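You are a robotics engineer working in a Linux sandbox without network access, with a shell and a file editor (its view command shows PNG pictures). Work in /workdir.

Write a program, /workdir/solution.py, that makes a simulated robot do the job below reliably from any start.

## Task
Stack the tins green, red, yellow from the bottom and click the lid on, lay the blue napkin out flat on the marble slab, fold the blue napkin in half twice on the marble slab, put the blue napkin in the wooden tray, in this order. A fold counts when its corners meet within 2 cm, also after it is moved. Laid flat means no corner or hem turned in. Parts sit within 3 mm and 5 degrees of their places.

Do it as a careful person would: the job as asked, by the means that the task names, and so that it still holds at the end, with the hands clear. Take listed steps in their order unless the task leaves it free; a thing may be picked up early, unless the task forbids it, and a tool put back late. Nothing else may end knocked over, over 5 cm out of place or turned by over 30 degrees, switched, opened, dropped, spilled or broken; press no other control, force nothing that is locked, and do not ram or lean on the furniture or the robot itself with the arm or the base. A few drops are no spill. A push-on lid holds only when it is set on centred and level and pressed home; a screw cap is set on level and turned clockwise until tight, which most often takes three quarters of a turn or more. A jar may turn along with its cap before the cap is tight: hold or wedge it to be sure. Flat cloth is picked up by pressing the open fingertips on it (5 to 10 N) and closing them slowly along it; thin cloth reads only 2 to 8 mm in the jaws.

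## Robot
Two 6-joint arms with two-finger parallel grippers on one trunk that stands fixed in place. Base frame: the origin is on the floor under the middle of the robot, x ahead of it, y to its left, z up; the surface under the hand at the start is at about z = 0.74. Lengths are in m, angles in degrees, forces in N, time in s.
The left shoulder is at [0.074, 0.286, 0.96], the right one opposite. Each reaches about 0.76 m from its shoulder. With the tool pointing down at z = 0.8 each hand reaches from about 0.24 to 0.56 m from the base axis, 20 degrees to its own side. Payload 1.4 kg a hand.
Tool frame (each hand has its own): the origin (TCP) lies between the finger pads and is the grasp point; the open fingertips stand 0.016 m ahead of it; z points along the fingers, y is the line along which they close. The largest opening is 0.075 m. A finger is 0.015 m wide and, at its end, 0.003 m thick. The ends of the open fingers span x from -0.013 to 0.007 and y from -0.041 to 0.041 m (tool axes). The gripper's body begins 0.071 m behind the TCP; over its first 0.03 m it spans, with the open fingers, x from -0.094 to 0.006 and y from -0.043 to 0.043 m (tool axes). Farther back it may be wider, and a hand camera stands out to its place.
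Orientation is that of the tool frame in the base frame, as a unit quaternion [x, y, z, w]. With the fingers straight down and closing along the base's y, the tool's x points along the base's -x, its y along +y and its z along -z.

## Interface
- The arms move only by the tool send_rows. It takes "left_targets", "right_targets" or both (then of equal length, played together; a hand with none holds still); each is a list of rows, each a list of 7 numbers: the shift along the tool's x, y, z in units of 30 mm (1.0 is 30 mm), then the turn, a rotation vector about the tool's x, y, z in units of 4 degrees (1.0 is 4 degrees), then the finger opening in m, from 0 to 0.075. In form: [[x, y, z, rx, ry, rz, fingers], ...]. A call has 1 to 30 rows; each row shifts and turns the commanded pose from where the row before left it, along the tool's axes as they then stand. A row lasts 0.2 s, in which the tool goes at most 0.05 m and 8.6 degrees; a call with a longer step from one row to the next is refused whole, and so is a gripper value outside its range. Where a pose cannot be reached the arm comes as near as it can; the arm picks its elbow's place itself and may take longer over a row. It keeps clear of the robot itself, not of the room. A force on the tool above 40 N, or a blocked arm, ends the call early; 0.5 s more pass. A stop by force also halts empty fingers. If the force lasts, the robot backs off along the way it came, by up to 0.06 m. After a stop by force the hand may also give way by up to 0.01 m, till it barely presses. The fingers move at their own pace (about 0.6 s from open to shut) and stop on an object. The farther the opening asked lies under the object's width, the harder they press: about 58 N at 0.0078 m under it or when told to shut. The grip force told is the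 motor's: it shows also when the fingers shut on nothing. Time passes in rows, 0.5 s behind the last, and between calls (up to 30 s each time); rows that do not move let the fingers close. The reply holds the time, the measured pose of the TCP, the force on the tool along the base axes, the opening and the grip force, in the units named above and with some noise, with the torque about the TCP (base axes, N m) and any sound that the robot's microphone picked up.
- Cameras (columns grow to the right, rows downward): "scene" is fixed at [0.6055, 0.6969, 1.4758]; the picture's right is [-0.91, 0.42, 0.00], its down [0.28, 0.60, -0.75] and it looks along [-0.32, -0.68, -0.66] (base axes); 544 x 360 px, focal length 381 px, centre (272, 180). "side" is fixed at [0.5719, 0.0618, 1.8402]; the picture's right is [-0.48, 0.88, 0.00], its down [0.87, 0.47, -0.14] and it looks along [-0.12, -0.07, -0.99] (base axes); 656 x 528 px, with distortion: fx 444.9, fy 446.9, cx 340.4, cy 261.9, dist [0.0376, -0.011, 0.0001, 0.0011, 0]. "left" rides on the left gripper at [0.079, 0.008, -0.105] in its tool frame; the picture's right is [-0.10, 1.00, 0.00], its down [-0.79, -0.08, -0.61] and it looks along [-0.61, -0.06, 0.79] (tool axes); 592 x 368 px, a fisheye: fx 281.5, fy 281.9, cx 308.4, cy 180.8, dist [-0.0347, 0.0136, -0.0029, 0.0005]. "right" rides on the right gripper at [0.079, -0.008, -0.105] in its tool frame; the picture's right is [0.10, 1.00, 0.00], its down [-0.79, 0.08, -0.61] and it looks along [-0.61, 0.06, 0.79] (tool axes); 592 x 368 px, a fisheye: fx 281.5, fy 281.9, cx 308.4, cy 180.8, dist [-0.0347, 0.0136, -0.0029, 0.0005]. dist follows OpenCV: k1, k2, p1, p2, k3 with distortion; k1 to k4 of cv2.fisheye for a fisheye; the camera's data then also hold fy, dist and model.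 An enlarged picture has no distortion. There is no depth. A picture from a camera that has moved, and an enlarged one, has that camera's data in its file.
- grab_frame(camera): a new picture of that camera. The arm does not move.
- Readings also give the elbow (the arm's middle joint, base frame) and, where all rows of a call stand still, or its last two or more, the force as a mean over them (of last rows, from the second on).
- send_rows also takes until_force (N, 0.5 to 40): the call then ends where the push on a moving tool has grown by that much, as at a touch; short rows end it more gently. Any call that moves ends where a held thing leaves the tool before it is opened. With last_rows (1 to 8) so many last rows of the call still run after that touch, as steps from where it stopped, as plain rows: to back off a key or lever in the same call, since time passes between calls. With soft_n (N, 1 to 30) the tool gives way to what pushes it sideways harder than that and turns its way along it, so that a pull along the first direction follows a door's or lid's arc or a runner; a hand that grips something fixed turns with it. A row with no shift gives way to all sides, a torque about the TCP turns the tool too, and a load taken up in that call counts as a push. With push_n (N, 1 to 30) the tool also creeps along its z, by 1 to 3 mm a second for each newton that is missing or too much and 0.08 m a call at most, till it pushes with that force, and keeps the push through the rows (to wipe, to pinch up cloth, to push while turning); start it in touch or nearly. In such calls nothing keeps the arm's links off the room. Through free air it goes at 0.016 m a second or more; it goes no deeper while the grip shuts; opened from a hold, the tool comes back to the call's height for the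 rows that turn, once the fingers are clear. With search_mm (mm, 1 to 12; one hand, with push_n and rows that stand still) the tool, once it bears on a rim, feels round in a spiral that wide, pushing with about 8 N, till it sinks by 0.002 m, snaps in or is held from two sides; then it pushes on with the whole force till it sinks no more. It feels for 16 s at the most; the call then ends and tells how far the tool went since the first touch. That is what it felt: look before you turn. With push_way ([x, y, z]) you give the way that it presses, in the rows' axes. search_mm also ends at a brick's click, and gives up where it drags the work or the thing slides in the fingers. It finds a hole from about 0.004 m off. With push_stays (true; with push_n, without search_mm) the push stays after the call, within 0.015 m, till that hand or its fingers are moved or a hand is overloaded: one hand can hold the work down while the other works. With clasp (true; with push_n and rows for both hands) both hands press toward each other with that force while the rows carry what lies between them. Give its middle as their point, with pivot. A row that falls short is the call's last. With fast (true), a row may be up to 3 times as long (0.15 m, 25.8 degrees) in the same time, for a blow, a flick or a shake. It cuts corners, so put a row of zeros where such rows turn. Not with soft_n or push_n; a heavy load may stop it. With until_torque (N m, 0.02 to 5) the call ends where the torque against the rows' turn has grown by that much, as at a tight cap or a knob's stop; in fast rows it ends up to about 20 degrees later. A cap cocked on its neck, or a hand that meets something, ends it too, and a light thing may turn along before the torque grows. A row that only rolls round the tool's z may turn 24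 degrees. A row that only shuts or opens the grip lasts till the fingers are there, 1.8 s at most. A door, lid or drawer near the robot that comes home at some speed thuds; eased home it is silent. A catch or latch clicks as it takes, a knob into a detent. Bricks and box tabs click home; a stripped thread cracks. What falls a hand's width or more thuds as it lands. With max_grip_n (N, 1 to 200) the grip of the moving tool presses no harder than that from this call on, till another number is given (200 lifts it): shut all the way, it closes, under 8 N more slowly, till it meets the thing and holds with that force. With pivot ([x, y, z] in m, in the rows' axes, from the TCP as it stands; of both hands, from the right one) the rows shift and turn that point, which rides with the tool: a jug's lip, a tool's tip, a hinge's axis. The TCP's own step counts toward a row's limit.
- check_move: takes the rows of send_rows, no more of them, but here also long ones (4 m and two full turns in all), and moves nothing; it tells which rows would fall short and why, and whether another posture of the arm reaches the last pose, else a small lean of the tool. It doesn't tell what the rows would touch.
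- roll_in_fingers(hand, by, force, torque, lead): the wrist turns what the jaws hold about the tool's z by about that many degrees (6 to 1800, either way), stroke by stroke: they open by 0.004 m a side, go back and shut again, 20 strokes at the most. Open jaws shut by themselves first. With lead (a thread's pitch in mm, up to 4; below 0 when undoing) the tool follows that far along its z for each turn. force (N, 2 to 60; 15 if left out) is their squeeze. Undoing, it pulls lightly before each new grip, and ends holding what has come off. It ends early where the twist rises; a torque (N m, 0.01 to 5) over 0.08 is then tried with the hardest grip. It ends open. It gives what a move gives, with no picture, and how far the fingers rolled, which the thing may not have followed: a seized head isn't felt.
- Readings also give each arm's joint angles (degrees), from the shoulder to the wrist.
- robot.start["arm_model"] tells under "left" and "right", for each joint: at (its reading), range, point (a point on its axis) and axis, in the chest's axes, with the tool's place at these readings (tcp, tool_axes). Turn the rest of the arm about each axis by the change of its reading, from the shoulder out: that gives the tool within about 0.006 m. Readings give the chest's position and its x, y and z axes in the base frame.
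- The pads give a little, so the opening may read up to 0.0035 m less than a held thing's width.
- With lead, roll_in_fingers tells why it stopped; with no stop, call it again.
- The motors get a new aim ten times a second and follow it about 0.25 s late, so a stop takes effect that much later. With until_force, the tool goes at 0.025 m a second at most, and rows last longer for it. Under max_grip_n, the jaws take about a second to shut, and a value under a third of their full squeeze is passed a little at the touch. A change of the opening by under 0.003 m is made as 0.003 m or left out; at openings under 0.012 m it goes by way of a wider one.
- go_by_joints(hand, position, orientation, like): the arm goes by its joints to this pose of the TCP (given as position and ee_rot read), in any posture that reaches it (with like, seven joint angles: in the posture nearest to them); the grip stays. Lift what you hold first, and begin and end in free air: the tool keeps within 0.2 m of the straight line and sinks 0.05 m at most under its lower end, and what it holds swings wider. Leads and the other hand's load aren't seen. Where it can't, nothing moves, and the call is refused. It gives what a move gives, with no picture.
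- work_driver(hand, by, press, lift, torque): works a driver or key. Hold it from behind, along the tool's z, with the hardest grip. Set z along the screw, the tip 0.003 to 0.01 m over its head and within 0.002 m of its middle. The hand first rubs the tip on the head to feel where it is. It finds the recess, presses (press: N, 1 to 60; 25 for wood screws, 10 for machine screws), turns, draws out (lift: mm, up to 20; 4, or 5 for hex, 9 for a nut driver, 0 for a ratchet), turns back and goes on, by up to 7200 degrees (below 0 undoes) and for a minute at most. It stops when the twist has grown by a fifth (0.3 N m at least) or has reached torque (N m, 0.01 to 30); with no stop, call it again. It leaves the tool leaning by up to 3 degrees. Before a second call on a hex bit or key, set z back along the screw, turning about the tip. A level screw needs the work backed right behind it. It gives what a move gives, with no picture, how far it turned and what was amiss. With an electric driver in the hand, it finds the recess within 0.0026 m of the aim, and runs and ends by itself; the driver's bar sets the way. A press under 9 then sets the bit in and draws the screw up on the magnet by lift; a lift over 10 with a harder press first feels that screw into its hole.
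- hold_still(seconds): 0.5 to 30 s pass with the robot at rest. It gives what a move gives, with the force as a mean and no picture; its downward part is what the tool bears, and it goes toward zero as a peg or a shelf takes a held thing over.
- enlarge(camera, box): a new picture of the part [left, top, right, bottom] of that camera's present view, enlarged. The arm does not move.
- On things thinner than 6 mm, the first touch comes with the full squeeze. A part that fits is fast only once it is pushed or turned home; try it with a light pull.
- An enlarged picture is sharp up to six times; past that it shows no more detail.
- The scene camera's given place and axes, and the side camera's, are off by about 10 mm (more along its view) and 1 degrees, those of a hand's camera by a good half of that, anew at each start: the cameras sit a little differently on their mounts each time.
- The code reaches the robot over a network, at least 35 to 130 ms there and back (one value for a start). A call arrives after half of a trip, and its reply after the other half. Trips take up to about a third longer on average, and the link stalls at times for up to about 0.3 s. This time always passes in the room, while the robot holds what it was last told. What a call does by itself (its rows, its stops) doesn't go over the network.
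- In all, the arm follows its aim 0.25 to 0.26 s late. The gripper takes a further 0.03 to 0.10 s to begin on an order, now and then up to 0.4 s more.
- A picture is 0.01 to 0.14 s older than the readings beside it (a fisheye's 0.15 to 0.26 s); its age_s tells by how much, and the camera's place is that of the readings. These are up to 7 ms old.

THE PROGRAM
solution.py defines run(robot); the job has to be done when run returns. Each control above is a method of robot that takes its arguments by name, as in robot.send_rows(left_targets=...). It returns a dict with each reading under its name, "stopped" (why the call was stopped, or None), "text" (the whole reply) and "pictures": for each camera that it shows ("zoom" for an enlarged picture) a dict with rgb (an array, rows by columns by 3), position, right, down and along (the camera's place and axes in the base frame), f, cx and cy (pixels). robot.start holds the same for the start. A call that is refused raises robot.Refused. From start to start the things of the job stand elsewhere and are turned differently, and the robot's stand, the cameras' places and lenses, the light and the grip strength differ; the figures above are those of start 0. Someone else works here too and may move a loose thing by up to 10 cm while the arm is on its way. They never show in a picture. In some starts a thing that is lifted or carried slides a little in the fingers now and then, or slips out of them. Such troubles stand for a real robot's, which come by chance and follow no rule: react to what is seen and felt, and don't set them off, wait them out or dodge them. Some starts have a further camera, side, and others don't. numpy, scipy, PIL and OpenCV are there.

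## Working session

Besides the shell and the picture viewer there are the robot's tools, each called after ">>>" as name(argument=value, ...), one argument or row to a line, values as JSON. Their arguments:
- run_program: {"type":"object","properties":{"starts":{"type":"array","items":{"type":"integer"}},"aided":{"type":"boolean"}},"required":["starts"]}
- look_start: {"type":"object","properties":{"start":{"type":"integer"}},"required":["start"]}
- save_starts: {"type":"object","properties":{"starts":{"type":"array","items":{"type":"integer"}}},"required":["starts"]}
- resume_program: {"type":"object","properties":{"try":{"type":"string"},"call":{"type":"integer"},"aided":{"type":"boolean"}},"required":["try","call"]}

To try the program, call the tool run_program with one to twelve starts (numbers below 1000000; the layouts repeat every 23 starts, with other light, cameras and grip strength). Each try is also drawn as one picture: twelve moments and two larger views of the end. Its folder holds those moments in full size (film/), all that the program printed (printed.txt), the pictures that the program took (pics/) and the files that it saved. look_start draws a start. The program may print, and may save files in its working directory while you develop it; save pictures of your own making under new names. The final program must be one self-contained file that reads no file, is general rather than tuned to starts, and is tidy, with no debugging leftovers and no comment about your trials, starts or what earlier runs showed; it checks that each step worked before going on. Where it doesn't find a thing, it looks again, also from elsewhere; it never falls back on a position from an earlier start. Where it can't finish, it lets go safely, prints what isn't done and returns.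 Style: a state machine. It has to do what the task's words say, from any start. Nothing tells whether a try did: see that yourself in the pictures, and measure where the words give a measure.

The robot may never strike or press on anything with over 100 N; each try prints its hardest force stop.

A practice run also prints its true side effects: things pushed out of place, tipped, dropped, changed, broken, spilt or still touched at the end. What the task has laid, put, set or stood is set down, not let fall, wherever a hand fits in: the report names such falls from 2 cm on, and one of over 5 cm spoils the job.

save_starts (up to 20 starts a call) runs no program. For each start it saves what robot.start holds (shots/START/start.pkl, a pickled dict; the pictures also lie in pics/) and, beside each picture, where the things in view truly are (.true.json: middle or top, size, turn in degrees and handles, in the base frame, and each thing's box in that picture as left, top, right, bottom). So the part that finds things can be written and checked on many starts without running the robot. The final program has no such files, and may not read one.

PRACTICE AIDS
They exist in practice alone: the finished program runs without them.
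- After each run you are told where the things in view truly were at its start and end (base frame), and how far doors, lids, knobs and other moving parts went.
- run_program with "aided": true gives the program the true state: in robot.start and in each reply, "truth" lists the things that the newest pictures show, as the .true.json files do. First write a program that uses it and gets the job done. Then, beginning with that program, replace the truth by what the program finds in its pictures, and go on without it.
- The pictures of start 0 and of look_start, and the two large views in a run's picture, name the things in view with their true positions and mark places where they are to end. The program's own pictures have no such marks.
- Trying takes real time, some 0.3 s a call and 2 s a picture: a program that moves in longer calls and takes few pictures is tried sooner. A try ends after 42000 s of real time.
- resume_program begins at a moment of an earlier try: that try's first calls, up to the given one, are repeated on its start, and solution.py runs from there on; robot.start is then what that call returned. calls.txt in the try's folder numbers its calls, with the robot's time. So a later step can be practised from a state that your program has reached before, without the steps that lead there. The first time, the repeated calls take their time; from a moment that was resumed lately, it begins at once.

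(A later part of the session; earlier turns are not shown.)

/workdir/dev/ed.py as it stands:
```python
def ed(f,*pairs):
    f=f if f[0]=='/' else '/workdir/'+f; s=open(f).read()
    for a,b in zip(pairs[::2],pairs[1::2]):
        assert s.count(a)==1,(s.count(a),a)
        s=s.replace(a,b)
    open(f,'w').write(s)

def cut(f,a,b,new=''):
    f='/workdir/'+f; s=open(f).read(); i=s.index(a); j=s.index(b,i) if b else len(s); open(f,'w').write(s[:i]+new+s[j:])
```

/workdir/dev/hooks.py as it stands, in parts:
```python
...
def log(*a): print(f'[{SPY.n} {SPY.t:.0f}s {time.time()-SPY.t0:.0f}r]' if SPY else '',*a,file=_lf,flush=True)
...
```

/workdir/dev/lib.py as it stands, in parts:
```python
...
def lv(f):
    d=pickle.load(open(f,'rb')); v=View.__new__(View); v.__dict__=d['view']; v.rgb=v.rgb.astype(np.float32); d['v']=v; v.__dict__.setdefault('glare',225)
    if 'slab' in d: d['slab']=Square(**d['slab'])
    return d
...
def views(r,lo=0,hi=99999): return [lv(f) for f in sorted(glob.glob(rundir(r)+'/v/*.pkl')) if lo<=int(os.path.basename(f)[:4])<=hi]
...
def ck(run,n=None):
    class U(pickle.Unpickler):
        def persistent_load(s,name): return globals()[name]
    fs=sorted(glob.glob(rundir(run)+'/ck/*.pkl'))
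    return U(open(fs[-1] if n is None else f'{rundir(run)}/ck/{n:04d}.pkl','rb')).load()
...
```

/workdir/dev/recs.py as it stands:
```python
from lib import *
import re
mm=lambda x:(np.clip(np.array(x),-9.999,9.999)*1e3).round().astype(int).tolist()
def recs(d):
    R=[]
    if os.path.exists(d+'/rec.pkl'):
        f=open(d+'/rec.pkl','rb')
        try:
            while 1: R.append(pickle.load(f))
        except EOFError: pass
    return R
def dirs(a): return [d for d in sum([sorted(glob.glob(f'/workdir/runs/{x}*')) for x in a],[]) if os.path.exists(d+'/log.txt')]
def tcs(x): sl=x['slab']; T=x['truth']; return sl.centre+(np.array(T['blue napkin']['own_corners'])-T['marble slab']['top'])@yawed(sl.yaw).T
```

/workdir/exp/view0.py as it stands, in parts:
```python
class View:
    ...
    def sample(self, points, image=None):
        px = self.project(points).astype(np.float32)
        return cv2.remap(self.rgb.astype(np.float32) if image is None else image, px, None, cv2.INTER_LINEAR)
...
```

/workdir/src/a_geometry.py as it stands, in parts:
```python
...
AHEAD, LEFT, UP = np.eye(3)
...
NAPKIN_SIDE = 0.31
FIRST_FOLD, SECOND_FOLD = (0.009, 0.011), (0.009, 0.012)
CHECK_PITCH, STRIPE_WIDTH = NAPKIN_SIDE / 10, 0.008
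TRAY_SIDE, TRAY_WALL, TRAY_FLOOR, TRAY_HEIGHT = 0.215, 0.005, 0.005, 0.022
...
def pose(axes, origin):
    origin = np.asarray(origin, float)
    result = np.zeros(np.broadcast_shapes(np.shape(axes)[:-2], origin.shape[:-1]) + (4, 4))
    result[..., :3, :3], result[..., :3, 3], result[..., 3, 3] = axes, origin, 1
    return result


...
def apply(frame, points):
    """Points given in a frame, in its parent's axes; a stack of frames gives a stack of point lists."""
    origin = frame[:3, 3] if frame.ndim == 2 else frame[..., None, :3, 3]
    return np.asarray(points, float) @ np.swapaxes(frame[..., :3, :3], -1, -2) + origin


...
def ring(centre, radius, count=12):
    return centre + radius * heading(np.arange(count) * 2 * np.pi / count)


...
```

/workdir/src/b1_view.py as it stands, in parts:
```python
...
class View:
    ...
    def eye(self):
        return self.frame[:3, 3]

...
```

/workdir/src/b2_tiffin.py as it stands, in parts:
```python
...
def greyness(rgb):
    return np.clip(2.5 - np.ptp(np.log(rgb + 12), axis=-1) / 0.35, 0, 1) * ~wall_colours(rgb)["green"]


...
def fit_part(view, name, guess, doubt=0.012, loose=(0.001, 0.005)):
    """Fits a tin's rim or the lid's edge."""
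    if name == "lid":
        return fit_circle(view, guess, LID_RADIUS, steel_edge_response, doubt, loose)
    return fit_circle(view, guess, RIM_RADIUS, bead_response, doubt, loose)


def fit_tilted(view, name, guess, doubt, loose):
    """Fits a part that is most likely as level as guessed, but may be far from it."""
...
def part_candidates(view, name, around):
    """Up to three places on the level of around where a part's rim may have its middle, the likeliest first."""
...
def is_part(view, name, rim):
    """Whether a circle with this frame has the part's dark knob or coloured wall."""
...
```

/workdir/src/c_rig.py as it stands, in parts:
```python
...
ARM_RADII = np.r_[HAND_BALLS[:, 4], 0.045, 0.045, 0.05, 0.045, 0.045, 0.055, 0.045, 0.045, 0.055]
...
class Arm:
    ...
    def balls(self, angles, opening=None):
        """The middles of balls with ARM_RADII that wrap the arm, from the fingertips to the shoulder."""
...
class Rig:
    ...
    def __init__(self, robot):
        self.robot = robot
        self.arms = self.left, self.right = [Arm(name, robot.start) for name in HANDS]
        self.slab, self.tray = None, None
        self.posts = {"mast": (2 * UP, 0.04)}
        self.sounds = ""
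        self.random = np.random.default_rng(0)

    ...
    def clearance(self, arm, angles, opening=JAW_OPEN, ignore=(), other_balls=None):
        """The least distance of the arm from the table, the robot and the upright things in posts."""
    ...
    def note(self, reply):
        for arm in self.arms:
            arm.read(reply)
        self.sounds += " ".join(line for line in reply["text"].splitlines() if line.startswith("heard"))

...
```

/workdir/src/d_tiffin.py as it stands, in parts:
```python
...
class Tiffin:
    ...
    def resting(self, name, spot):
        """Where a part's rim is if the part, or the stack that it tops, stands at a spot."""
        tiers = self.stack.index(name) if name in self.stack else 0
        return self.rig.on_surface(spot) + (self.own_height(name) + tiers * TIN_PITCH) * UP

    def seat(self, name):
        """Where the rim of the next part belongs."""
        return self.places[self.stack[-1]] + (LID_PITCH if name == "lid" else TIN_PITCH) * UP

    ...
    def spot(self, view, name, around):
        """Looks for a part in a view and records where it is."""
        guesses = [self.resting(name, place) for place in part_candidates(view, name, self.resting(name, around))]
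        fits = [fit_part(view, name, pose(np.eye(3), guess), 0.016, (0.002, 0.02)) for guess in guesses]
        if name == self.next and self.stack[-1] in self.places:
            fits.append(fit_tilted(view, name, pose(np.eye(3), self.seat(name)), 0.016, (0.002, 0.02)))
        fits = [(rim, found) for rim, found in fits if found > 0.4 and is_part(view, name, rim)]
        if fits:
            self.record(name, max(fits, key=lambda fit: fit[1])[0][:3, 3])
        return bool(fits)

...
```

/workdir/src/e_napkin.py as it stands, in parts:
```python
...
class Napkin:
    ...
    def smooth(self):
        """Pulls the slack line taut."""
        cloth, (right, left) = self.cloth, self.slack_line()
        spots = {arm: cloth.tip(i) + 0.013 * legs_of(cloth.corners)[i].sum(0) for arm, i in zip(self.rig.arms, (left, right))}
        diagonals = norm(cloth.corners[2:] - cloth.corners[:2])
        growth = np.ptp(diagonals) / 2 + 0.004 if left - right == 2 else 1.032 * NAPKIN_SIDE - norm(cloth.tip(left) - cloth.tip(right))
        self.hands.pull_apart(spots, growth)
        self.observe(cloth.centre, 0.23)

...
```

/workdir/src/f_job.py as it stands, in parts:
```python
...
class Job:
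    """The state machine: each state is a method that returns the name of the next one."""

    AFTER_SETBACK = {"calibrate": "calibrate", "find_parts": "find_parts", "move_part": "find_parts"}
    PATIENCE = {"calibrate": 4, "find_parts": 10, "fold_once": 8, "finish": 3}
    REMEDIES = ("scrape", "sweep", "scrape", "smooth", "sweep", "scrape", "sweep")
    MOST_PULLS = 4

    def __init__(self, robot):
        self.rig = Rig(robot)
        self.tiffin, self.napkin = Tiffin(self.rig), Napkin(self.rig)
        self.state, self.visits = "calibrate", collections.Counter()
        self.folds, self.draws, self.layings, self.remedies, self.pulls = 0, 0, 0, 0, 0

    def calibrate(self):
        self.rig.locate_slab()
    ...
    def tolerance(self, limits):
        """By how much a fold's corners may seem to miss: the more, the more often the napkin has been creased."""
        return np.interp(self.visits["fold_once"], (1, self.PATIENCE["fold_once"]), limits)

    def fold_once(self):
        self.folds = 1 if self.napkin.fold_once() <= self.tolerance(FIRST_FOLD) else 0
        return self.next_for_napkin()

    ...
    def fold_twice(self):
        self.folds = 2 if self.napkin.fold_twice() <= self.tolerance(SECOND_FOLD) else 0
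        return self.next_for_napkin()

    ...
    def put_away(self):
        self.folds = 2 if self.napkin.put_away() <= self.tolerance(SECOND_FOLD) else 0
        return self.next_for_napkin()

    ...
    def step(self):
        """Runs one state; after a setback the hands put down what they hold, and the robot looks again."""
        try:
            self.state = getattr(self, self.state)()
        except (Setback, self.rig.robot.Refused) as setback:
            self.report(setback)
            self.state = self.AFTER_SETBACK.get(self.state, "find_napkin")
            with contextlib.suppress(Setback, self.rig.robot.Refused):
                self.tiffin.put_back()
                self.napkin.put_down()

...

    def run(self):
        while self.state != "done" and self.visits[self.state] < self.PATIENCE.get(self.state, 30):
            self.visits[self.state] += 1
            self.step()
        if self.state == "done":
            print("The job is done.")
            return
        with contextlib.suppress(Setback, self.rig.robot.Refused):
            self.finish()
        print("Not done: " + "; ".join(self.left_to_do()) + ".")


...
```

```bash
cd /workdir && sed -i 's|np.ptp(diagonals) / 2 + 0.004|np.ptp(diagonals) / 2 + 0.008|' src/e_napkin.py; cut -c1-200 runs/225_start134/log.txt | sed -n 1,60p | grep -v "STATE -> find_parts" | tail -32; ls runs | grep -E "start(51|78)$"; cat src/b2_tiffin.py | sed -n 1,127p
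```

```text
[225 251s 229r]   grip yellow [ -6.3  41.7 -15.3] tilt [ 0.9 -7.3] open 0.0035
[230 260s 238r]   grip yellow [ -6.   41.1 -16.2] tilt [0.4 1.2] open 0.0035
[233 262s 241r]   grip yellow [ -5.9  40.9 -16.5] tilt [-0.2  0.6] open 0.0035
[233 262s 241r]   aimed (array([ 2.,  0., 61.]), 2) [ 0.2 -0.5 62.9]
[238 266s 246r]   grip yellow [ -5.8  40.8 -16.6] tilt [ 0.2 -0.1] open 0.0035
[255 281s 267r]   refind yellow [0.3061 0.288  0.8675] [-4.5 -3.9]
[255 281s 267r] STATE -> move_part cpu 10 {'grab': 2, 'go_b': 23, 'send': 157, 'hold': 37, 'enla': 35}
[257 284s 269r] PLAN yellow left [0.3063 0.2883 0.8635]
[262 288s 272r]   refind yellow [0.3058 0.2877 0.8674] [-4.2 -4.3]
[265 290s 274r]   refind yellow [0.306  0.2879 0.8679] [-4. -4.]
[271 296s 281r]   grip yellow [ -6.7  41.4 -16.9] tilt [-3.1 -5.2] open 0.0038
[275 304s 289r]   grip yellow [ -6.4  41.  -17.5] tilt [0.9 0.4] open 0.0038
[279 307s 293r]   grip yellow [ -6.3  40.9 -17.7] tilt [0.1 0.2] open 0.0038
[279 307s 293r]   aimed (array([ 2.,  1., 59.]), 1) [ 0.3 -0.3 62.1]
[284 311s 298r]   grip yellow [ -6.3  41.  -17.6] tilt [ 0.4 -0.5] open 0.0038
[301 326s 317r]   refind yellow [0.3077 0.2887 0.8673] [-6.4 -2.7]
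[301 326s 317r] STATE -> move_part cpu 11 {'grab': 2, 'go_b': 24, 'send': 194, 'hold': 44, 'enla': 40}
[303 329s 318r] PLAN yellow left [0.3076 0.2883 0.8633]
[308 334s 322r]   refind yellow [0.3073 0.2884 0.8675] [-6.4 -2.8]
[311 336s 324r]   refind yellow [0.3087 0.2892 0.8665] [-6.6 -3.6]
[317 342s 330r]   grip yellow [ -7.8  41.6 -18.5] tilt [-4.8 -6. ] open 0.0039
[321 350s 339r]   grip yellow [ -7.2  40.8 -20. ] tilt [0.8 1. ] open 0.0039
[328 355s 346r]   grip yellow [ -6.   41.7 -16.7] tilt [ 3.6 -0.1] open 0.0035
[328 355s 346r]   aimed (array([ 0.,  3., 57.]), 3) [ 0.5  1.5 59.1]
[333 358s 351r]   grip yellow [ -6.4  41.9 -16.3] tilt [ 0.4 -0.4] open 0.0035
[349 372s 369r]   refind yellow [0.31   0.2894 0.8631] [ 0.3 -1. ]
[349 372s 369r] STATE -> move_part cpu 12 {'grab': 2, 'go_b': 25, 'send': 232, 'hold': 50, 'enla': 45}
[351 376s 371r] PLAN lid right [0.3395 0.0013 0.756 ]
[356 381s 375r]   refind lid [ 0.4184 -0.3142  0.7462] [0.1 0.1]
[359 383s 377r]   refind lid [ 0.4186 -0.314   0.7466] [-0.   0.3]
[365 388s 383r]   grip lid [-2.1  0.1  7.8] tilt [1.  0.3] open 0.0227
[366 392s 386r]   REPLY send_rows stopped in row 16 (right hand): the held thing left the tool; the commanded pose is now the measured one ['stopped in row 16 (right hand): the held thing left the too
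155_start51
221_start78


# ---------------------------------------------------------------- seeing the tiffin

def wall_colours(rgb):
    """Which pixels have the colour of each tin's wall."""
    red, green, blue = np.moveaxis(rgb + 1, -1, 0)
    return {"green": (green > 1.02 * red) & (green > 1.15 * blue),
            "red": (green < 0.42 * red) & (red > 50),
            "yellow": (blue < 0.29 * red) & (green > 0.56 * red) & (green < 0.95 * red) & (red > 70)}


def edge_strength(rgb):
    """How sharply the colour changes along scans; changes of hue count more than those of light."""
    logs = np.log(rgb + 12)
    return 5 * norm(ndimage.gaussian_filter1d(logs - 0.6 * logs.mean(-1, keepdims=True), 1.5, axis=1, order=1))


def greyness(rgb):
    return np.clip(2.5 - np.ptp(np.log(rgb + 12), axis=-1) / 0.35, 0, 1) * ~wall_colours(rgb)["green"]


def steel_edge_response(rgb):
    """How well each place on outward scans fits the outer edge of something grey."""
    return edge_strength(rgb) * np.roll(greyness(rgb), 4, 1)


def bead_response(rgb):
    """How well each place on outward scans fits the middle of a tin's steel bead, whose inner side mirrors the wall."""
    half = round(BEAD_RADIUS / SCAN_STEP)
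    return np.roll(steel_edge_response(rgb), -half, 1) * np.roll(0.6 + 0.4 * np.tanh(2 * edge_strength(rgb)), half, 1)


def consensus(effects, wanted, weights, spread, tolerance):
    """The values, within about spread, with which effects @ values meets the weightiest set of wanted numbers."""
    scaled = effects * spread
    products = (scaled[:, :, None] * scaled[:, None]).reshape(len(wanted), len(spread) ** 2)
    trust = np.random.default_rng(0).random((400, len(wanted))) * weights.sum() < 6 * weights
    for width in tolerance * np.array([3, 2, 1, 1]):
        normal = (trust @ products).reshape(-1, len(spread), len(spread)) + 2 * tolerance ** 2 * np.eye(len(spread))
        trials = np.linalg.solve(normal, ((trust * wanted) @ scaled)[..., None])[..., 0]
        trust = weights * np.exp(-0.5 * ((trials @ scaled.T - wanted) / width) ** 2)
    return spread * trials[np.argmax(trust.sum(1) - norm(trials) ** 2)]


def fit_circle(view, guess, radius, response, doubt, loose):
    """Fits a circle that lies within doubt of the origin of a frame; returns its frame and the share of it found.

    loose gives how far the circle may be off in height (m) and in tilt (radians).
    """
    spokes = ring(0, 1.0, 120)
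    offsets = np.arange(-doubt - 0.008, doubt + 0.008, SCAN_STEP)

    def scan(frame):
        across = unit(np.cross(np.cross(UP, spokes), apply(inverse(frame), view.eye) - radius * spokes))
        points = apply(frame, radius * spokes[:, None] + offsets[:, None] * across[:, None])
        shown = ndimage.minimum_filter1d(view.shows(points), 17, axis=1)
        return across, np.sqrt(np.tanh(response(view.sample(points))) * shown)

    across, scores = scan(guess)
    shifts = Plan(np.zeros(3), doubt, 0.0007).points.reshape(-1, 3)
    shifts = shifts[norm(shifts) <= doubt]
    along = shifts @ spokes.T
    crossings = (along + np.sqrt(radius ** 2 - norm(shifts)[:, None] ** 2 + along ** 2) - radius) * np.sum(across * spokes, 1)
    votes = ndimage.gaussian_filter1d(scores, 2 + 500 * loose[0], axis=1)
    values = np.r_[shifts[votes[np.arange(len(spokes)), np.searchsorted(offsets, crossings)].sum(1).argmax()], 0, 0]
    for window in (0.003 + 0.06 * loose[1], 0.003):
        across, scores = scan(guess @ small_pose(np.r_[values, 0]))
        peaks = (scores == ndimage.maximum_filter1d(scores, 13, axis=1)) & (scores > 0.26) & (np.abs(offsets) < window)
        rows, columns = np.nonzero(peaks)
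        effects = np.c_[across, np.cross(radius * spokes, across)[:, :2]][rows]
        wanted = offsets[columns] + effects @ values
        values = consensus(effects, wanted, scores[peaks], np.array([0.03, 0.03, loose[0], loose[1], loose[1]]), 0.0004)
    return guess @ small_pose(np.r_[values, 0]), np.sum(np.abs(effects @ values - wanted) < 0.0005) / len(spokes)


def fit_part(view, name, guess, doubt=0.012, loose=(0.001, 0.005)):
    """Fits a tin's rim or the lid's edge."""
    if name == "lid":
        return fit_circle(view, guess, LID_RADIUS, steel_edge_response, doubt, loose)
    return fit_circle(view, guess, RIM_RADIUS, bead_response, doubt, loose)


def fit_tilted(view, name, guess, doubt, loose):
    """Fits a part that is most likely as level as guessed, but may be far from it."""
    rim, found = fit_part(view, name, guess, doubt, loose)
    if found > 0.45:
        return rim, found
    fits = [fit_part(view, name, fit_part(view, name, start, 0.02, (0.008, 0.25))[0], 0.005, (0.004, 0.12)) for start in (rim, guess)]
    best = max(fits, key=lambda fit: fit[1])
    return best if best[1] > found + 0.1 or found < 0.35 else (rim, found)


def ring_mean(image, plan, inner, outer):
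    distance = norm(Plan(np.zeros(3), np.ceil(outer / plan.cell) * plan.cell, plan.cell).points)
    kernel = (distance >= inner) & (distance <= outer)
    return cv2.filter2D(image.astype(np.float32), -1, kernel / kernel.sum())


def part_candidates(view, name, around):
    """Up to three places on the level of around where a part's rim may have its middle, the likeliest first."""
    plan = Plan(around + (KNOB_HEIGHT - 0.005 if name == "lid" else -0.01) * UP, 0.4, 0.002)
    rgb, shown = view.sample(plan.points), view.shows(plan.points)
    if name == "lid":
        grey = shown & (rgb.min(-1) > 0.55 * rgb.max(-1))
        light = np.log(rgb.mean(-1) + 12)
        knob = ring_mean(light, plan, 0.018, 0.04) - ring_mean(light, plan, 0, 0.01)
        score = (np.clip(knob / 0.6, 0, 1) * ring_mean(grey, plan, 0, 0.04) * ring_mean(shown, plan, 0, 0.016) ** 4
                 * ring_mean(rgb.max(-1) > 70, plan, 0.05, 0.06) * ring_mean(rgb.max(-1) < 110, plan, 0, 0.01))
    else:
        score = 3 * ring_mean(wall_colours(rgb)[name] & shown, plan, RIM_RADIUS - 0.005, RIM_RADIUS + 0.002)
    for _ in range(3):
        if score.max() < 0.2:
            break
        place = plan.best(score)
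        score[norm(plan.points - place) < 0.03] = 0
        yield at_height(place, around[2])


def is_part(view, name, rim):
    """Whether a circle with this frame has the part's dark knob or coloured wall."""
    if name == "lid":
        knob, dome = (view.sample(apply(rim, ring(z * UP, radius, 30))) for z, radius in ((0.013, 0.009), (0, 0.036)))
        return np.percentile(knob, 40) < 0.7 * np.median(dome) and np.median(dome[:, 2] - dome[:, 0]) < 12
    points = apply(rim, ring(-0.008 * UP, RIM_RADIUS, 90))
    votes = {colour: np.mean(match & view.shows(points)) for colour, match in wall_colours(view.sample(points)).items()}
    return votes[name] == max(votes.values()) > 0.1
```

```bash
cd /workdir && cut -c1-260 runs/225_start134/log.txt | sed -n 60,70p; cat dev/v.py; ls runs/225_start134/v | tr '\n' ' ' | cut -c300-700; cd dev; python3 v.py 225_start134 364 400
```

```text
[366 392s 386r]   REPLY send_rows stopped in row 16 (right hand): the held thing left the tool; the commanded pose is now the measured one ['stopped in row 16 (right hand): the held thing left the tool; the commanded pose is now the measured one'] [-40.6, -11.
[367 393s 387r] SETBACK move_part Setback('stopped in row 16 (right hand): the held thing left the tool; the commanded pose is now the measured one') ['move_part', 'move_next', 'carry', '_fo', 'follow', 'send']
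[369 395s 389r] STATE -> find_parts cpu 13 {'grab': 2, 'go_b': 27, 'send': 245, 'hold': 53, 'enla': 47}
[429 476s 448r] SETBACK find_parts Setback('not in sight: lid') ['find_parts', 'survey']
[429 476s 448r] STATE -> find_parts cpu 16 {'grab': 2, 'go_b': 39, 'send': 276, 'hold': 59, 'enla': 54}
[447 501s 468r] STATE -> move_part cpu 17 {'grab': 2, 'go_b': 43, 'send': 287, 'hold': 61, 'enla': 56}
[449 504s 470r] PLAN lid left [0.308  0.2877 0.8658]
[454 509s 474r] SETBACK move_part Setback('the lid part is not where it was') ['move_part', 'move_next', 'pick_up', 'refind']
[454 509s 474r] STATE -> find_parts cpu 17 {'grab': 2, 'go_b': 44, 'send': 291, 'hold': 62, 'enla': 57}
[478 538s 497r] STATE -> move_part cpu 19 {'grab': 2, 'go_b': 48, 'send': 301, 'hold': 66, 'enla': 60}
[480 542s 500r] PLAN lid left [0.3083 0.2876 0.8657]
#!/usr/bin/env python3
# v.py run lo hi [cols size tagfilter]
from lib import *
a=sys.argv[1:]
os.system("rm -f /workdir/view/v.png"); vs=views(a[0],int(a[1]),int(a[2])); cols=int(a[3]) if len(a)>3 else 4; sz=int(a[4]) if len(a)>4 else 400
if len(a)>5: vs=[d for d in vs if any(t in d['tag'] for t in a[5].split(','))]
vs=list({d['n']:d for d in vs}.values())[-16:]; print(len(vs)); save('v',montage([label(u8(d['v'].rgb),f"{d['n']} {d['tag']}") for d in vs],cols,sz,sz))
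71.pkl 0174.pkl 0182.pkl 0185.pkl 0188.pkl 0193.pkl 0209.pkl 0216.pkl 0219.pkl 0225.pkl 0230.pkl 0233.pkl 0238.pkl 0255.pkl 0262.pkl 0265.pkl 0271.pkl 0275.pkl 0279.pkl 0284.pkl 0301.pkl 0308.pkl 0311.pkl 0317.pkl 0321.pkl 0328.pkl 0333.pkl 0349.pkl 0356.pkl 0359.pkl 0365.pkl 0375.pkl 0381.pkl 0387.pkl 0393.pkl 0399.pkl 0405.pkl 0411.pkl 0417.pkl 0423.pkl 0429.pkl 0435.pkl 0441.pkl 0447.pkl 0454.pk
6
```

View /workdir/view/v.png

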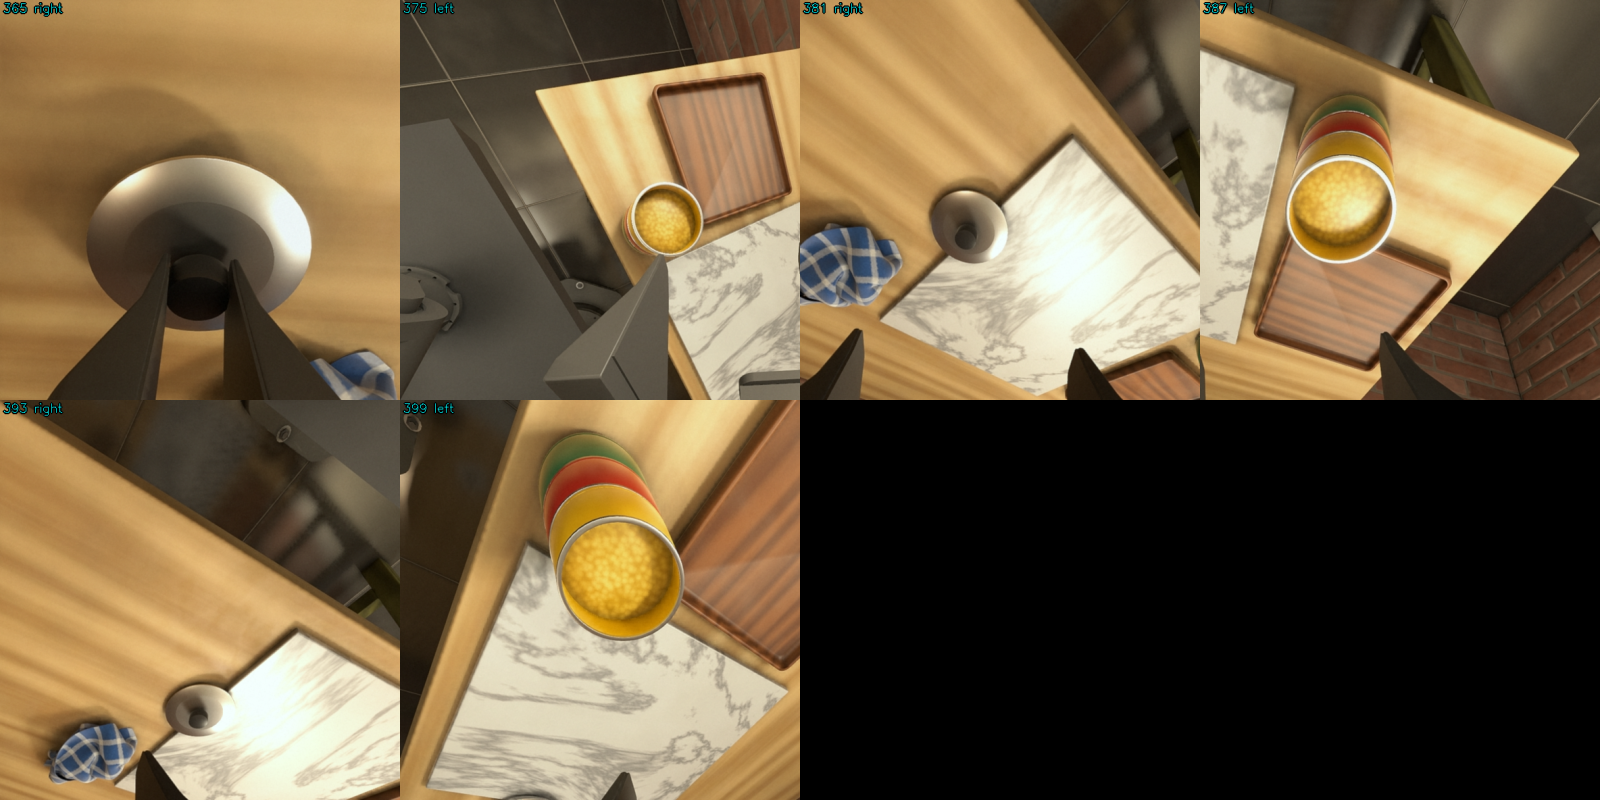

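```bash
cd /workdir && sed -n 1,400p runs/221_start78/log.txt | grep -nE "PLAN|SETBACK|aimed|REPLY|refind" | cut -c1-190 | sed -n 1,48p; echo ------; grep -nE "PLAN|SETBACK|aimed|REPLY|refind" runs/155_start51/log.txt | cut -c1-190 | sed -n 1,40p
```

```text
------
4:[80 108s 104r] PLAN red left [0.2702 0.4457 0.8233]
5:[83 110s 107r]   refind green [0.2719 0.4456 0.7835] [-0.3 -0.9]
6:[87 116s 112r]   refind red [ 0.3421 -0.068   0.7851] [-0.5  0.2]
7:[90 118s 114r]   refind red [ 0.3408 -0.069   0.7852] [-0.3  0.2]
11:[106 137s 137r]   aimed (array([ 1.,  2., 58.]), 1) [-1.1 -0.8 61.9]
13:[121 149s 153r]   REPLY send_rows stopped in row 1 (left hand): the force on the tool passed its limit at 45 N (the readings are from after the stop); the commanded pose is now the measur
14:[121 149s 153r] SETBACK move_part Setback('the arm was stopped: stopped in row 1 (left hand): the force on the tool passed its limit at 45 N (the readings are from after the stop); the co
17:[129 163s 165r] PLAN red left [0.2717 0.4459 0.8244]
18:[133 166s 168r]   refind red [0.271  0.4458 0.8287] [-3.3 -4.4]
19:[136 168s 170r]   refind red [0.2709 0.4452 0.8298] [-2.9 -3.8]
23:[152 185s 190r]   aimed (array([ 1.,  3., 59.]), 1) [ 0.5  1.  61.6]
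25:[174 202s 212r]   refind red [0.2714 0.4456 0.8283] [-1.8 -5.3]
27:[175 204s 213r] PLAN red left [0.2719 0.4456 0.8242]
28:[179 208s 216r]   refind red [0.2722 0.4452 0.8289] [-1.6 -5.3]
29:[182 210s 218r]   refind red [0.2727 0.4451 0.8299] [-2. -5.]
33:[196 225s 238r]   aimed (array([ 0.,  2., 58.]), 1) [-0.4  0.3 61.1]
35:[218 242s 260r]   refind red [0.2724 0.4457 0.8255] [ 1.2 -0.5]
37:[219 244s 261r] PLAN yellow left [0.2724 0.4457 0.8655]
38:[222 247s 264r]   refind red [0.2735 0.4463 0.825 ] [-0.1 -0.7]
39:[227 251s 268r]   refind yellow [0.2792 0.5753 0.7853] [ 0.1 -0.4]
40:[230 253s 270r]   refind yellow [0.2793 0.5754 0.7854] [ 0.4 -0.5]
42:[239 264s 281r]   REPLY send_rows stopped in row 15 (left hand): the held thing left the tool; the commanded pose is now the measured one ['heard: thud', 'stopped in row 15 (left hand): t
43:[239 264s 281r] SETBACK move_part Setback('the arm was stopped: stopped in row 15 (left hand): the held thing left the tool; the commanded pose is now the measured one') ['move_part', 'mo
45:[281 330s 338r] SETBACK find_parts Setback('not in sight: yellow') ['find_parts', 'survey']
47:[322 392s 391r] SETBACK find_parts Setback('not in sight: yellow') ['find_parts', 'survey']
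49:[362 449s 446r] SETBACK find_parts Setback('not in sight: yellow') ['find_parts', 'survey']
51:[403 511s 504r] SETBACK find_parts Setback('not in sight: yellow') ['find_parts', 'survey']
53:[443 575s 563r] SETBACK find_parts Setback('not in sight: yellow') ['find_parts', 'survey']
55:[484 642s 625r] SETBACK find_parts Setback('not in sight: yellow') ['find_parts', 'survey']
57:[524 699s 681r] SETBACK find_parts Setback('not in sight: yellow') ['find_parts', 'survey']
59:[565 756s 735r] SETBACK find_parts Setback('not in sight: yellow') ['find_parts', 'survey']sed: can't read runs/221_start78/log.txt: No such file or directory
```

```bash
cd /workdir && ls runs/221_start78 runs/221_start78/film; head -c 1500 runs/221_start78/printed.txt; for d in runs/22[45]_*; do echo $d $(grep -c "PLAN" $d/log.txt) $(grep -E "SETBACK (move_part|find_parts|calib)" $d/log.txt | sed 's/.*Setback(//' | cut -c1-60 | head -3 | tr '\n' '|') $(grep -m1 "STATE -> find_napkin" $d/log.txt | cut -d']' -f1); done
```

```text
runs/221_start78:
n
v
runs/224_start101 5 [316 342s 343r
runs/224_start102 4 [290 317s 328r
runs/224_start103 3 [256 278s 281r
runs/224_start105 4 [288 301s 312r
runs/224_start108 10 'the lid part does not sit in the hand') ['move_part', 'move|'the lid part is not where it was') ['move_part', 'move_next|'the lid part is not where it was') ['move_part', 'move_next| [442 498s 481r
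runs/224_start109 5 [320 337s 358r
runs/224_start110 4 [279 317s 319r
runs/224_start92 5 [331 363s 351r
runs/224_start93 6 [389 403s 409r
runs/224_start96 3 [255 276s 290r
runs/224_start97 3 [256 292s 321r
runs/224_start99 3 [252 281s 289r
runs/225_start117 4 [287 317s 299r
runs/225_start119 3 [268 292s 287r
runs/225_start122 3 [250 273s 262r
runs/225_start123 3 [263 289s 288r
runs/225_start124 5 [346 374s 352r
runs/225_start126 4 [296 315s 311r
runs/225_start127 3 [257 284s 276r
runs/225_start129 7 'stopped in row 6 (left hand): the held thing left the tool;| [394 447s 423r
runs/225_start132 5 [330 336s 319r
runs/225_start133 4 'the left camera saw too little of the slab') ['calibrate', |'the right camera saw too little of the slab') ['calibrate',| [428 479s 440r
runs/225_start134 9 'stopped in row 16 (right hand): the held thing left the too|'not in sight: lid') ['find_parts', 'survey']|'the lid part is not where it was') ['move_part', 'move_next|
runs/225_start135 6 [377 398s 385rls: cannot access 'runs/221_start78/film': No such file or directory
head: cannot open 'runs/221_start78/printed.txt' for reading: No such file or directory
```

```bash
cd /workdir/dev && cat > t_lid.py <<'E'
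from recs import *
job,_=ck('225_start134',369); t=job.tiffin
for x in views('225_start134',370,460):
    v=x['v']; T=x['truth']; tl=[q for k,q in T.items() if 'lid' in k][0]
    out=[]
    for p in part_candidates(v,'lid',t.resting('lid',np.array([0.45,0.0,0.75]))):
        g=pose(np.eye(3),t.resting('lid',p))
        for f in (fit_part,fit_tilted):
            r,s=f(v,'lid',g,0.016,(0.002,0.02)); out.append((mm(r[:3,3]),np.degrees(r[:2,2]).round().tolist(),round(float(s),2),bool(is_part(v,'lid',r))))
    r,s=fit_tilted(v,'lid',pose(np.eye(3),t.seat('lid')),0.016,(0.002,0.02)); dome=v.sample(apply(r,ring(0*UP,0.036,30)))
    print(x['n'],mm(tl['centre']),tl['tilt'],out,'STACK',round(float(s),2),is_part(v,'lid',r),greyness(dome).mean().round(2))
# greyness of true lids
G=[]
for d in dirs(['224','225']):
    for l in open(d+'/log.txt'):
        if 'refind lid' in l:
            n=int(l[1:].split()[0]); p=np.array([float(a) for a in l.split('lid [')[1].split(']')[0].split()]); v=lv(f'{d}/v/{n:04d}.pkl')['v']; P=ring(p,0.036,30)
            G.append(greyness(v.sample(P)).mean())
print(np.sort(G).round(2)[:20],len(G))
E
python3 t_lid.py
```

```text
375 [413, -155, 762] 13 [([201, 294, 746], [-0.0, 0.0], 0.17, False), ([210, 283, 746], [-4.0, -4.0], 0.16, False), ([197, 266, 746], [-0.0, 0.0], 0.14, True), ([211, 286, 749], [-0.0, -8.0], 0.16, False), ([133, 356, 746], [0.0, 0.0], 0.07, False), ([124, 341, 747], [-6.0, -4.0], 0.11, False)] STACK 0.68 False 0.0
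381 [413, -155, 762] 13 [([417, -154, 745], [1.0, 1.0], 0.34, True), ([414, -152, 753], [-0.0, -13.0], 0.95, True), ([581, -226, 747], [-1.0, -0.0], 0.23, True), ([592, -224, 740], [-5.0, -7.0], 0.4, False), ([417, -154, 745], [1.0, 1.0], 0.34, True), ([414, -152, 753], [-0.0, -13.0], 0.95, True)] STACK 0.0 False 1.0
387 [413, -155, 762] 13 [([215, 405, 746], [0.0, 0.0], 0.03, False), ([201, 395, 746], [0.0, -0.0], 0.11, False), ([378, 412, 746], [-0.0, -0.0], 0.08, True), ([358, 411, 745], [1.0, -1.0], 0.14, False), ([227, 353, 746], [0.0, 0.0], 0.1, True), ([260, 346, 745], [10.0, -5.0], 0.18, False)] STACK 0.83 False 0.04
393 [413, -155, 762] 13 [([411, -157, 746], [1.0, 0.0], 0.18, True), ([414, -150, 752], [-0.0, -14.0], 0.72, True), ([579, -219, 746], [1.0, -1.0], 0.28, True), ([564, -214, 752], [5.0, 8.0], 0.34, True), ([643, -262, 746], [-0.0, -0.0], 0.19, False), ([620, -234, 750], [-7.0, 10.0], 0.39, False)] STACK 0.0 False 1.0
399 [413, -155, 762] 13 [] STACK 0.84 False 0.0
405 [413, -155, 762] 13 [([414, -151, 745], [1.0, -0.0], 0.37, True), ([414, -152, 753], [-0.0, -13.0], 0.97, True), ([417, -154, 745], [0.0, 0.0], 0.3, True), ([414, -152, 753], [-0.0, -13.0], 0.97, True), ([369, -156, 746], [-0.0, 0.0], 0.04, True), ([415, -151, 752], [-0.0, -13.0], 0.98, True)] STACK 0.0 False 1.0
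411 [413, -155, 762] 13 [] STACK 0.28 False 0.77
417 [413, -155, 762] 13 [([407, -160, 746], [0.0, 0.0], 0.17, True), ([419, -145, 745], [-2.0, -14.0], 0.68, True), ([335, -186, 746], [0.0, 0.0], 0.12, False), ([331, -187, 746], [-7.0, 0.0], 0.14, False), ([399, -193, 746], [0.0, -0.0], 0.03, True), ([415, -147, 750], [-1.0, -13.0], 0.67, True)] STACK 0.0 False 1.0
423 [413, -155, 762] 13 [] STACK 0.86 False 0.05
429 [413, -155, 762] 13 [([417, -153, 746], [0.0, -0.0], 0.33, True), ([415, -151, 751], [-0.0, -13.0], 0.81, True), ([584, -228, 746], [-0.0, -1.0], 0.3, False), ([590, -227, 738], [-3.0, -4.0], 0.36, False), ([627, -259, 746], [1.0, 0.0], 0.24, False), ([612, -253, 752], [-6.0, 11.0], 0.42, False)] STACK 0.0 False 1.0
435 [413, -155, 762] 13 [([198, 354, 745], [-0.0, -0.0], 0.21, False), ([198, 354, 745], [-2.0, 1.0], 0.23, False), ([411, -142, 756], [0.0, -0.0], 0.18, True), ([412, -158, 752], [-1.0, -13.0], 0.46, True), ([136, 388, 746], [-0.0, -0.0], 0.07, False), ([132, 377, 747], [-9.0, -3.0], 0.13, False)] STACK 0.82 False 0.0
441 [413, -155, 762] 13 [([413, -156, 746], [-0.0, -0.0], 0.19, True), ([414, -152, 753], [-0.0, -13.0], 0.97, True), ([418, -155, 746], [0.0, 0.0], 0.32, True), ([414, -152, 753], [-0.0, -13.0], 0.97, True), ([553, -242, 746], [-0.0, -0.0], 0.17, False), ([528, -223, 755], [2.0, 1.0], 0.37, False)] STACK 0.0 False 1.0
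447 [413, -155, 762] 13 [([215, 336, 746], [0.0, 0.0], 0.13, False), ([214, 335, 746], [8.0, -2.0], 0.14, False), ([215, 399, 746], [-0.0, -0.0], 0.08, False), ([214, 396, 747], [6.0, -6.0], 0.1, False), ([227, 304, 746], [-0.0, -0.0], 0.12, True), ([232, 293, 747], [-13.0, 1.0], 0.13, True)] STACK 0.87 True 0.25
454 [413, -155, 762] 13 [([358, 394, 746], [-0.0, -0.0], 0.13, False), ([363, 396, 745], [7.0, -2.0], 0.16, False)] STACK 0.84 False 0.04
458 [413, -155, 762] 13 [([198, 352, 747], [0.0, 0.0], 0.17, True), ([198, 353, 749], [-1.0, -0.0], 0.17, True), ([499, -193, 746], [-0.0, 0.0], 0.16, True), ([488, -195, 746], [-13.0, 0.0], 0.22, False), ([198, 300, 747], [0.0, -0.0], 0.19, True), ([198, 298, 751], [-3.0, -9.0], 0.22, False)] STACK 0.86 False 0.0
[0.91 0.91 0.91 0.92 0.92 0.93 0.93 0.94 0.94 0.94 0.95 0.95 0.95 0.95 0.95 0.96 0.96 0.96 0.96 0.97] 112
```

```bash
cd /workdir && cat > /tmp/e2.py <<'E'
import sys; sys.path.insert(0,'/workdir/dev')
from ed import *
ed('src/b2_tiffin.py','''np.median(dome) and np.median(dome[:, 2] - dome[:, 0]) < 12''','''np.median(dome) and np.median(dome[:, 2] - dome[:, 0]) < 12 and greyness(dome).mean() > 0.6''')
ed('src/d_tiffin.py','''        fits = [fit_part(view, name, pose(np.eye(3), guess), 0.016, (0.002, 0.02)) for guess in guesses]
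        if name == self.next and self.stack[-1] in self.places:
            fits.append(fit_tilted(view, name, pose(np.eye(3), self.seat(name)), 0.016, (0.002, 0.02)))
        fits = [(rim, found) for rim, found in fits if found > 0.4 and''','''        if name == self.next and self.stack[-1] in self.places:
            guesses.append(self.seat(name))
        fits = [fit_tilted(view, name, pose(np.eye(3), guess), 0.016, (0.002, 0.02)) for guess in guesses]
        fits = [(rim, found) for rim, found in fits if found > 0.43 and''')
ed('src/c_rig.py','''        self.sounds = ""
''','''        self.time, self.sounds = 0.0, ""
''','''        self.sounds += " ".join''','''        self.time = reply["time"]
        self.sounds += " ".join''')
ed('src/a_geometry.py','''FIRST_FOLD, SECOND_FOLD = (0.009, 0.011), (0.009, 0.012)
''','')
ed('src/f_job.py','''    PATIENCE = {"calibrate": 4, "find_parts": 10, "fold_once": 8, "finish": 3}
''','''    MOST_VISITS = {"calibrate": 5, "find_parts": 12, "move_part": 30}
    MOST_SETBACKS_IN_A_ROW, MOST_PULLS, MOST_SECONDS = 6, 4, 9000
''','''    MOST_PULLS = 4
''','''    FIRST_FOLD, SECOND_FOLD = (0.009, 0.012, 0.02), (0.009, 0.011, 0.02)
''','''        self.state, self.visits = "calibrate", collections.Counter()''','''        self.state, self.visits, self.setbacks = "calibrate", collections.Counter(), 0''',
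'''the more, the more often the napkin has been creased."""
        return np.interp(self.visits["fold_once"], (1, self.PATIENCE["fold_once"]), limits)''','''little while there is time to fold again, and the task's measure at last."""
        return np.interp(self.rig.time / self.MOST_SECONDS, (0, 0.65, 0.9), limits)''',
'''self.tolerance(FIRST_FOLD)''','''self.tolerance(self.FIRST_FOLD)''',
'''fold_twice() <= self.tolerance(SECOND_FOLD)''','''fold_twice() <= self.tolerance(self.SECOND_FOLD) + 0.004''',
'''put_away() <= self.tolerance(SECOND_FOLD)''','''put_away() <= self.tolerance(self.SECOND_FOLD)''',
'''            self.state = getattr(self, self.state)()
''','''            self.state, self.setbacks = getattr(self, self.state)(), 0
''','''            self.state = self.AFTER_SETBACK.get(self.state, "find_napkin")
''','''            self.state, self.setbacks = self.AFTER_SETBACK.get(self.state, "find_napkin"), self.setbacks + 1
''','''    def run(self):
        while self.state != "done" and self.visits[self.state] < self.PATIENCE.get(self.state, 30):
''','''    def has_patience(self):
        return (self.visits[self.state] < self.MOST_VISITS.get(self.state, np.inf)
                and self.setbacks < self.MOST_SETBACKS_IN_A_ROW and self.rig.time < self.MOST_SECONDS + 300 * self.folds)

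    def run(self):
        while self.state != "done" and self.has_patience():
''')
E
python3 /tmp/e2.py; grep -h -B6 "SETBACK fold_twice" runs/22[45]_start*/log.txt | grep -E "overhang|shut|SETBACK|drawn" | cut -c1-130 | head -70
```

```text
[811 1161s 2106r]   shut [1.4]
[813 1166s 2112r] SETBACK fold_twice Setback('the fingers did not catch both layers') ['fold_twice', 'fold_twice', 'scoop']
[1177 1769s 3193r]   shut [1.4]
[1179 1773s 3203r] SETBACK fold_twice Setback('the fingers did not catch both layers') ['fold_twice', 'fold_twice', 'scoop']
[1191 1790s 3221r]   shut [1.4]
[1193 1794s 3226r] SETBACK fold_twice Setback('the fingers did not catch both layers') ['fold_twice', 'fold_twice', 'scoop']
[1568 2358s 4336r]   shut [1.4]
[1570 2362s 4342r] SETBACK fold_twice Setback('the fingers did not catch both layers') ['fold_twice', 'fold_twice', 'scoop']
[719 1045s 1809r]   shut [2.0]
[725 1051s 1832r]   drawn [('left', 39.4, [38, 38, 92], 'yaw 48 z [-0.1  -0.34 -0.93]')]
[725 1051s 1832r] SETBACK fold_twice Setback('stopped in row 4 (left hand): the force on the tool passed its limit at 40 N (the re
[767 1115s 1912r]   shut [2.0]
[774 1122s 1933r]   drawn [('left', 39.4, [37, 43, 74], 'yaw 63 z [-0.02 -0.19 -0.98]')]
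[774 1122s 1933r] SETBACK fold_twice Setback('stopped in row 2 (left hand): the force on the tool passed its limit at 46 N (the re
[803 1166s 1979r]   shut [0.0]
[805 1169s 1986r] SETBACK fold_twice Setback('the fingers did not catch both layers') ['fold_twice', 'fold_twice', 'scoop']
[847 1236s 2055r]   shut [0.0]
[849 1240s 2063r] SETBACK fold_twice Setback('the fingers did not catch both layers') ['fold_twice', 'fold_twice', 'scoop']
[918 1350s 2193r]   shut [1.6]
[930 1364s 2239r]   drawn [('left', 2.3, [26, -10, 4], 'yaw 57 z [-0.13 -0.36 -0.93]')]
[934 1371s 2271r] SETBACK fold_twice Setback('the napkin is not in sight') ['fold_twice', 'fold_twice', 'see_lower_corner', '__ini
[1452 2282s 4174r]   shut [0.4]
[1454 2286s 4182r] SETBACK fold_twice Setback('the fingers did not catch both layers') ['fold_twice', 'fold_twice', 'scoop']
[1448 2100s 4425r] NOTE overhang est 18 0.52 true [18, 11] z [11, -9]
[1460 2116s 4451r]   shut [1.4]
[1462 2120s 4459r] SETBACK fold_twice Setback('the fingers did not catch both layers') ['fold_twice', 'fold_twice', 'scoop']
```

```bash
cd /workdir && grep -h "NOTE in hand" runs/22[1-5]_start*/log.txt | sed 's/.*in hand//' | sort -k8 | cut -c1-90 | awk '{print}' | head -40; grep -l "SETBACK fold_twice Setback('stopped" runs/22[45]_start*/log.txt; grep -h "passed its limit\|blocked" runs/22[45]_start*/log.txt | grep SETBACK | sed "s/(the readings.*one')//" | cut -c1-220
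```

```text
 18 [[-5, 0, -4], [-8, 1, -5]] 0.0015 [3, 17, 7]
 19 [[107, -42, 78], [117, -40, 80]] 0.0016 [3, 15, 4]
 22 [[2, -2, -17], [5, -19, -5]] 0.0016 [5, 16, 5]
 19 [[-3, -2, -11], [10, -2, -8]] 0.0016 [5, 17, 8]
 16 [[-1, 0, -3], [6, -1, -19]] 0.0017 [4, 16, 8]
 17 [[-4, -4, -11], [3, -4, -18]] 0.0017 [5, 15, 6]
 16 [[-6, 1, -10], [7, 1, -10]] 0.0017 [7, 19, 13]
 17 [[6, 0, -12], [5, 1, -21]] 0.0018 [3, 16, 7]
 18 [[0, -1, -16], [19, 8, 0]] 0.0018 [4, 17, 6]
 19 [[2, -3, 6], [-1, -3, -19]] 0.0018 [4, 18, 8]
 22 [[13, -1, -7], [7, -1, -18]] 0.0018 [5, 16, 7]
 19 [[4, -1, -9], [3, 0, -18]] 0.0018 [5, 17, 8]
 18 [[0, -3, -16], [-5, -3, -16]] 0.0019 [3, 17, 8]
 18 [[-2, -1, -16], [2, -1, -18]] 0.0019 [4, 17, 6]
 17 [[3, -2, -15], [-2, -2, -16]] 0.0019 [5, 16, 7]
 17 [[-10, -2, -13], [10, -2, -14]] 0.0019 [5, 17, 7]
 22 [[0, -1, -14], [4, -2, -18]] 0.0019 [5, 18, 8]
 22 [[4, 0, -12], [-3, 0, -12]] 0.0019 [6, 16, 7]
 21 [[99, -45, 87], [107, -42, 87]] 0.002 [3, 15, 5]
 22 [[-2, -2, -13], [-5, -2, -19]] 0.002 [3, 15, 5]
 22 [[3, -2, -13], [-1, -1, -15]] 0.002 [3, 16, 6]
 17 [[-2, 0, -14], [-3, 0, -17]] 0.002 [4, 16, 6]
 18 [[6, -9, 7], [3, -8, -18]] 0.002 [4, 16, 6]
 16 [[107, -39, 79], [116, -36, 79]] 0.002 [5, 16, 5]
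 17 [[5, -8, -3], [7, -7, -15]] 0.002 [5, 16, 5]
 20 [[-4, 0, -12], [2, 0, -17]] 0.002 [5, 16, 8]
 16 [[10, -4, -12], [5, -3, -17]] 0.002 [5, 17, 8]
 17 [[-5, 0, -13], [-1, -1, -20]] 0.002 [5, 18, 7]
 16 [[4, 1, -11], [1, 2, -14]] 0.002 [5, 18, 9]
 18 [[-2, 1, -1], [-8, 1, -5]] 0.002 [6, 18, 6]
 19 [[1, -5, 2], [-5, -4, -20]] 0.0021 [4, 16, 5]
 19 [[-1, -1, -20], [6, -2, -23]] 0.0021 [4, 16, 6]
 19 [[2, -4, -16], [2, -3, -18]] 0.0021 [5, 18, 8]
runs/224_start97/log.txt
[1040 1558s 3118r] SETBACK draw_out Setback('stopped in row 2 (right hand): the force on the tool passed its limit at 45 N  ['draw_out', 'draw_out', 'take_corner', 'take_top_layer', '_gn', 'gather', 'brush', 'send']
[325 408s 744r] SETBACK draw_out Setback('stopped in row 2 (right hand): the force on the tool passed its limit at 51 N  ['draw_out', 'draw_out', 'take_corner', 'take_top_layer', '_gn', 'gather', 'brush', 'send']
[725 1051s 1832r] SETBACK fold_twice Setback('stopped in row 4 (left hand): the force on the tool passed its limit at 40 N  ['fold_twice', 'fold_twice', '_pn', 'pinch', 'touch', 'travel', 'swing', 'send']
[774 1122s 1933r] SETBACK fold_twice Setback('stopped in row 2 (left hand): the force on the tool passed its limit at 46 N  ['fold_twice', 'fold_twice', '_pn', 'pinch', 'touch', '_fo', 'follow', 'send']
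```

```bash
cd /workdir && grep -n -B3 -A1 "SETBACK fold_twice Setback('stopped" runs/224_start97/log.txt | cut -c1-700 | grep REPLY | sed 's/.*measured one//'; ls runs/224_start97; cd dev; cat > /tmp/c.py <<'E'
import sys; sys.path.insert(0,'/workdir/dev')
from recs import *
fs=sorted(glob.glob('/workdir/runs/224_start97/ck/*.pkl')); n=[int(f[-8:-4]) for f in fs if int(f[-8:-4])<719][-1]
job,_=ck('224_start97',n); rig=job.rig; print(n,rig.slab,rig.posts)
for l in open('/workdir/runs/224_start97/log.txt'):
    if 'REPLY' in l and 'passed its' in l:
        L,R=[np.radians(np.delete(eval(x),2)) for x in re.findall(r'\[[-\d., ]+\]',l)[-2:]]
        rig.left.angles,rig.right.angles=L,R; rig.right.opening=0.002; rig.left.opening=0.04
        a,b=rig.left.balls(L),rig.right.balls(R); D=cdist(a,b)-ARM_RADII[:,None]-ARM_RADII
        print(mm(rig.left.tip),mm(rig.right.tip),'clear',rig.clearance(rig.left,L,0.04),'arms',D.min(),np.unravel_index(D.argmin(),D.shape),np.degrees(L).round()); print(mm(a[8:15]))
print(np.degrees(rig.left.chain.limits).round())
E
python3 /tmp/c.py
```

```text
'] [-17.3, 5.7, 0.0, 135.1, 49.1, 74.2, 25.4] [38.0, 48.4, 0.0, 150.5, -80.9, 57.8, -106.5]
'] [-17.5, 0.8, 0.0, 141.0, 40.5, 81.0, 42.0] [38.5, 48.7, 0.0, 150.0, -80.9, 56.6, -107.2]
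calls.txt
ck
film
film.png
log.txt
n
pics
printed.txt
rec.pkl
solution.py
vTraceback (most recent call last):
  File "/tmp/c.py", line 4, in <module>
    job,_=ck('224_start97',n); rig=job.rig; print(n,rig.slab,rig.posts)
          ~~^^^^^^^^^^^^^^^^^
  File "/workdir/dev/lib.py", line 17, in ck
    return U(open(fs[-1] if n is None else f'{rundir(run)}/ck/{n:04d}.pkl','rb')).load()
           ~~~~~~~~~~~~~~~~~~~~~~~~~~~~~~~~~~~~~~~~~~~~~~~~~~~~~~~~~~~~~~~~~~~~~~~~~~~^^
  File "/workdir/dev/lib.py", line 15, in persistent_load
    def persistent_load(s,name): return globals()[name]
                                        ~~~~~~~~~^^^^^^
KeyError: 'Swatch'
```

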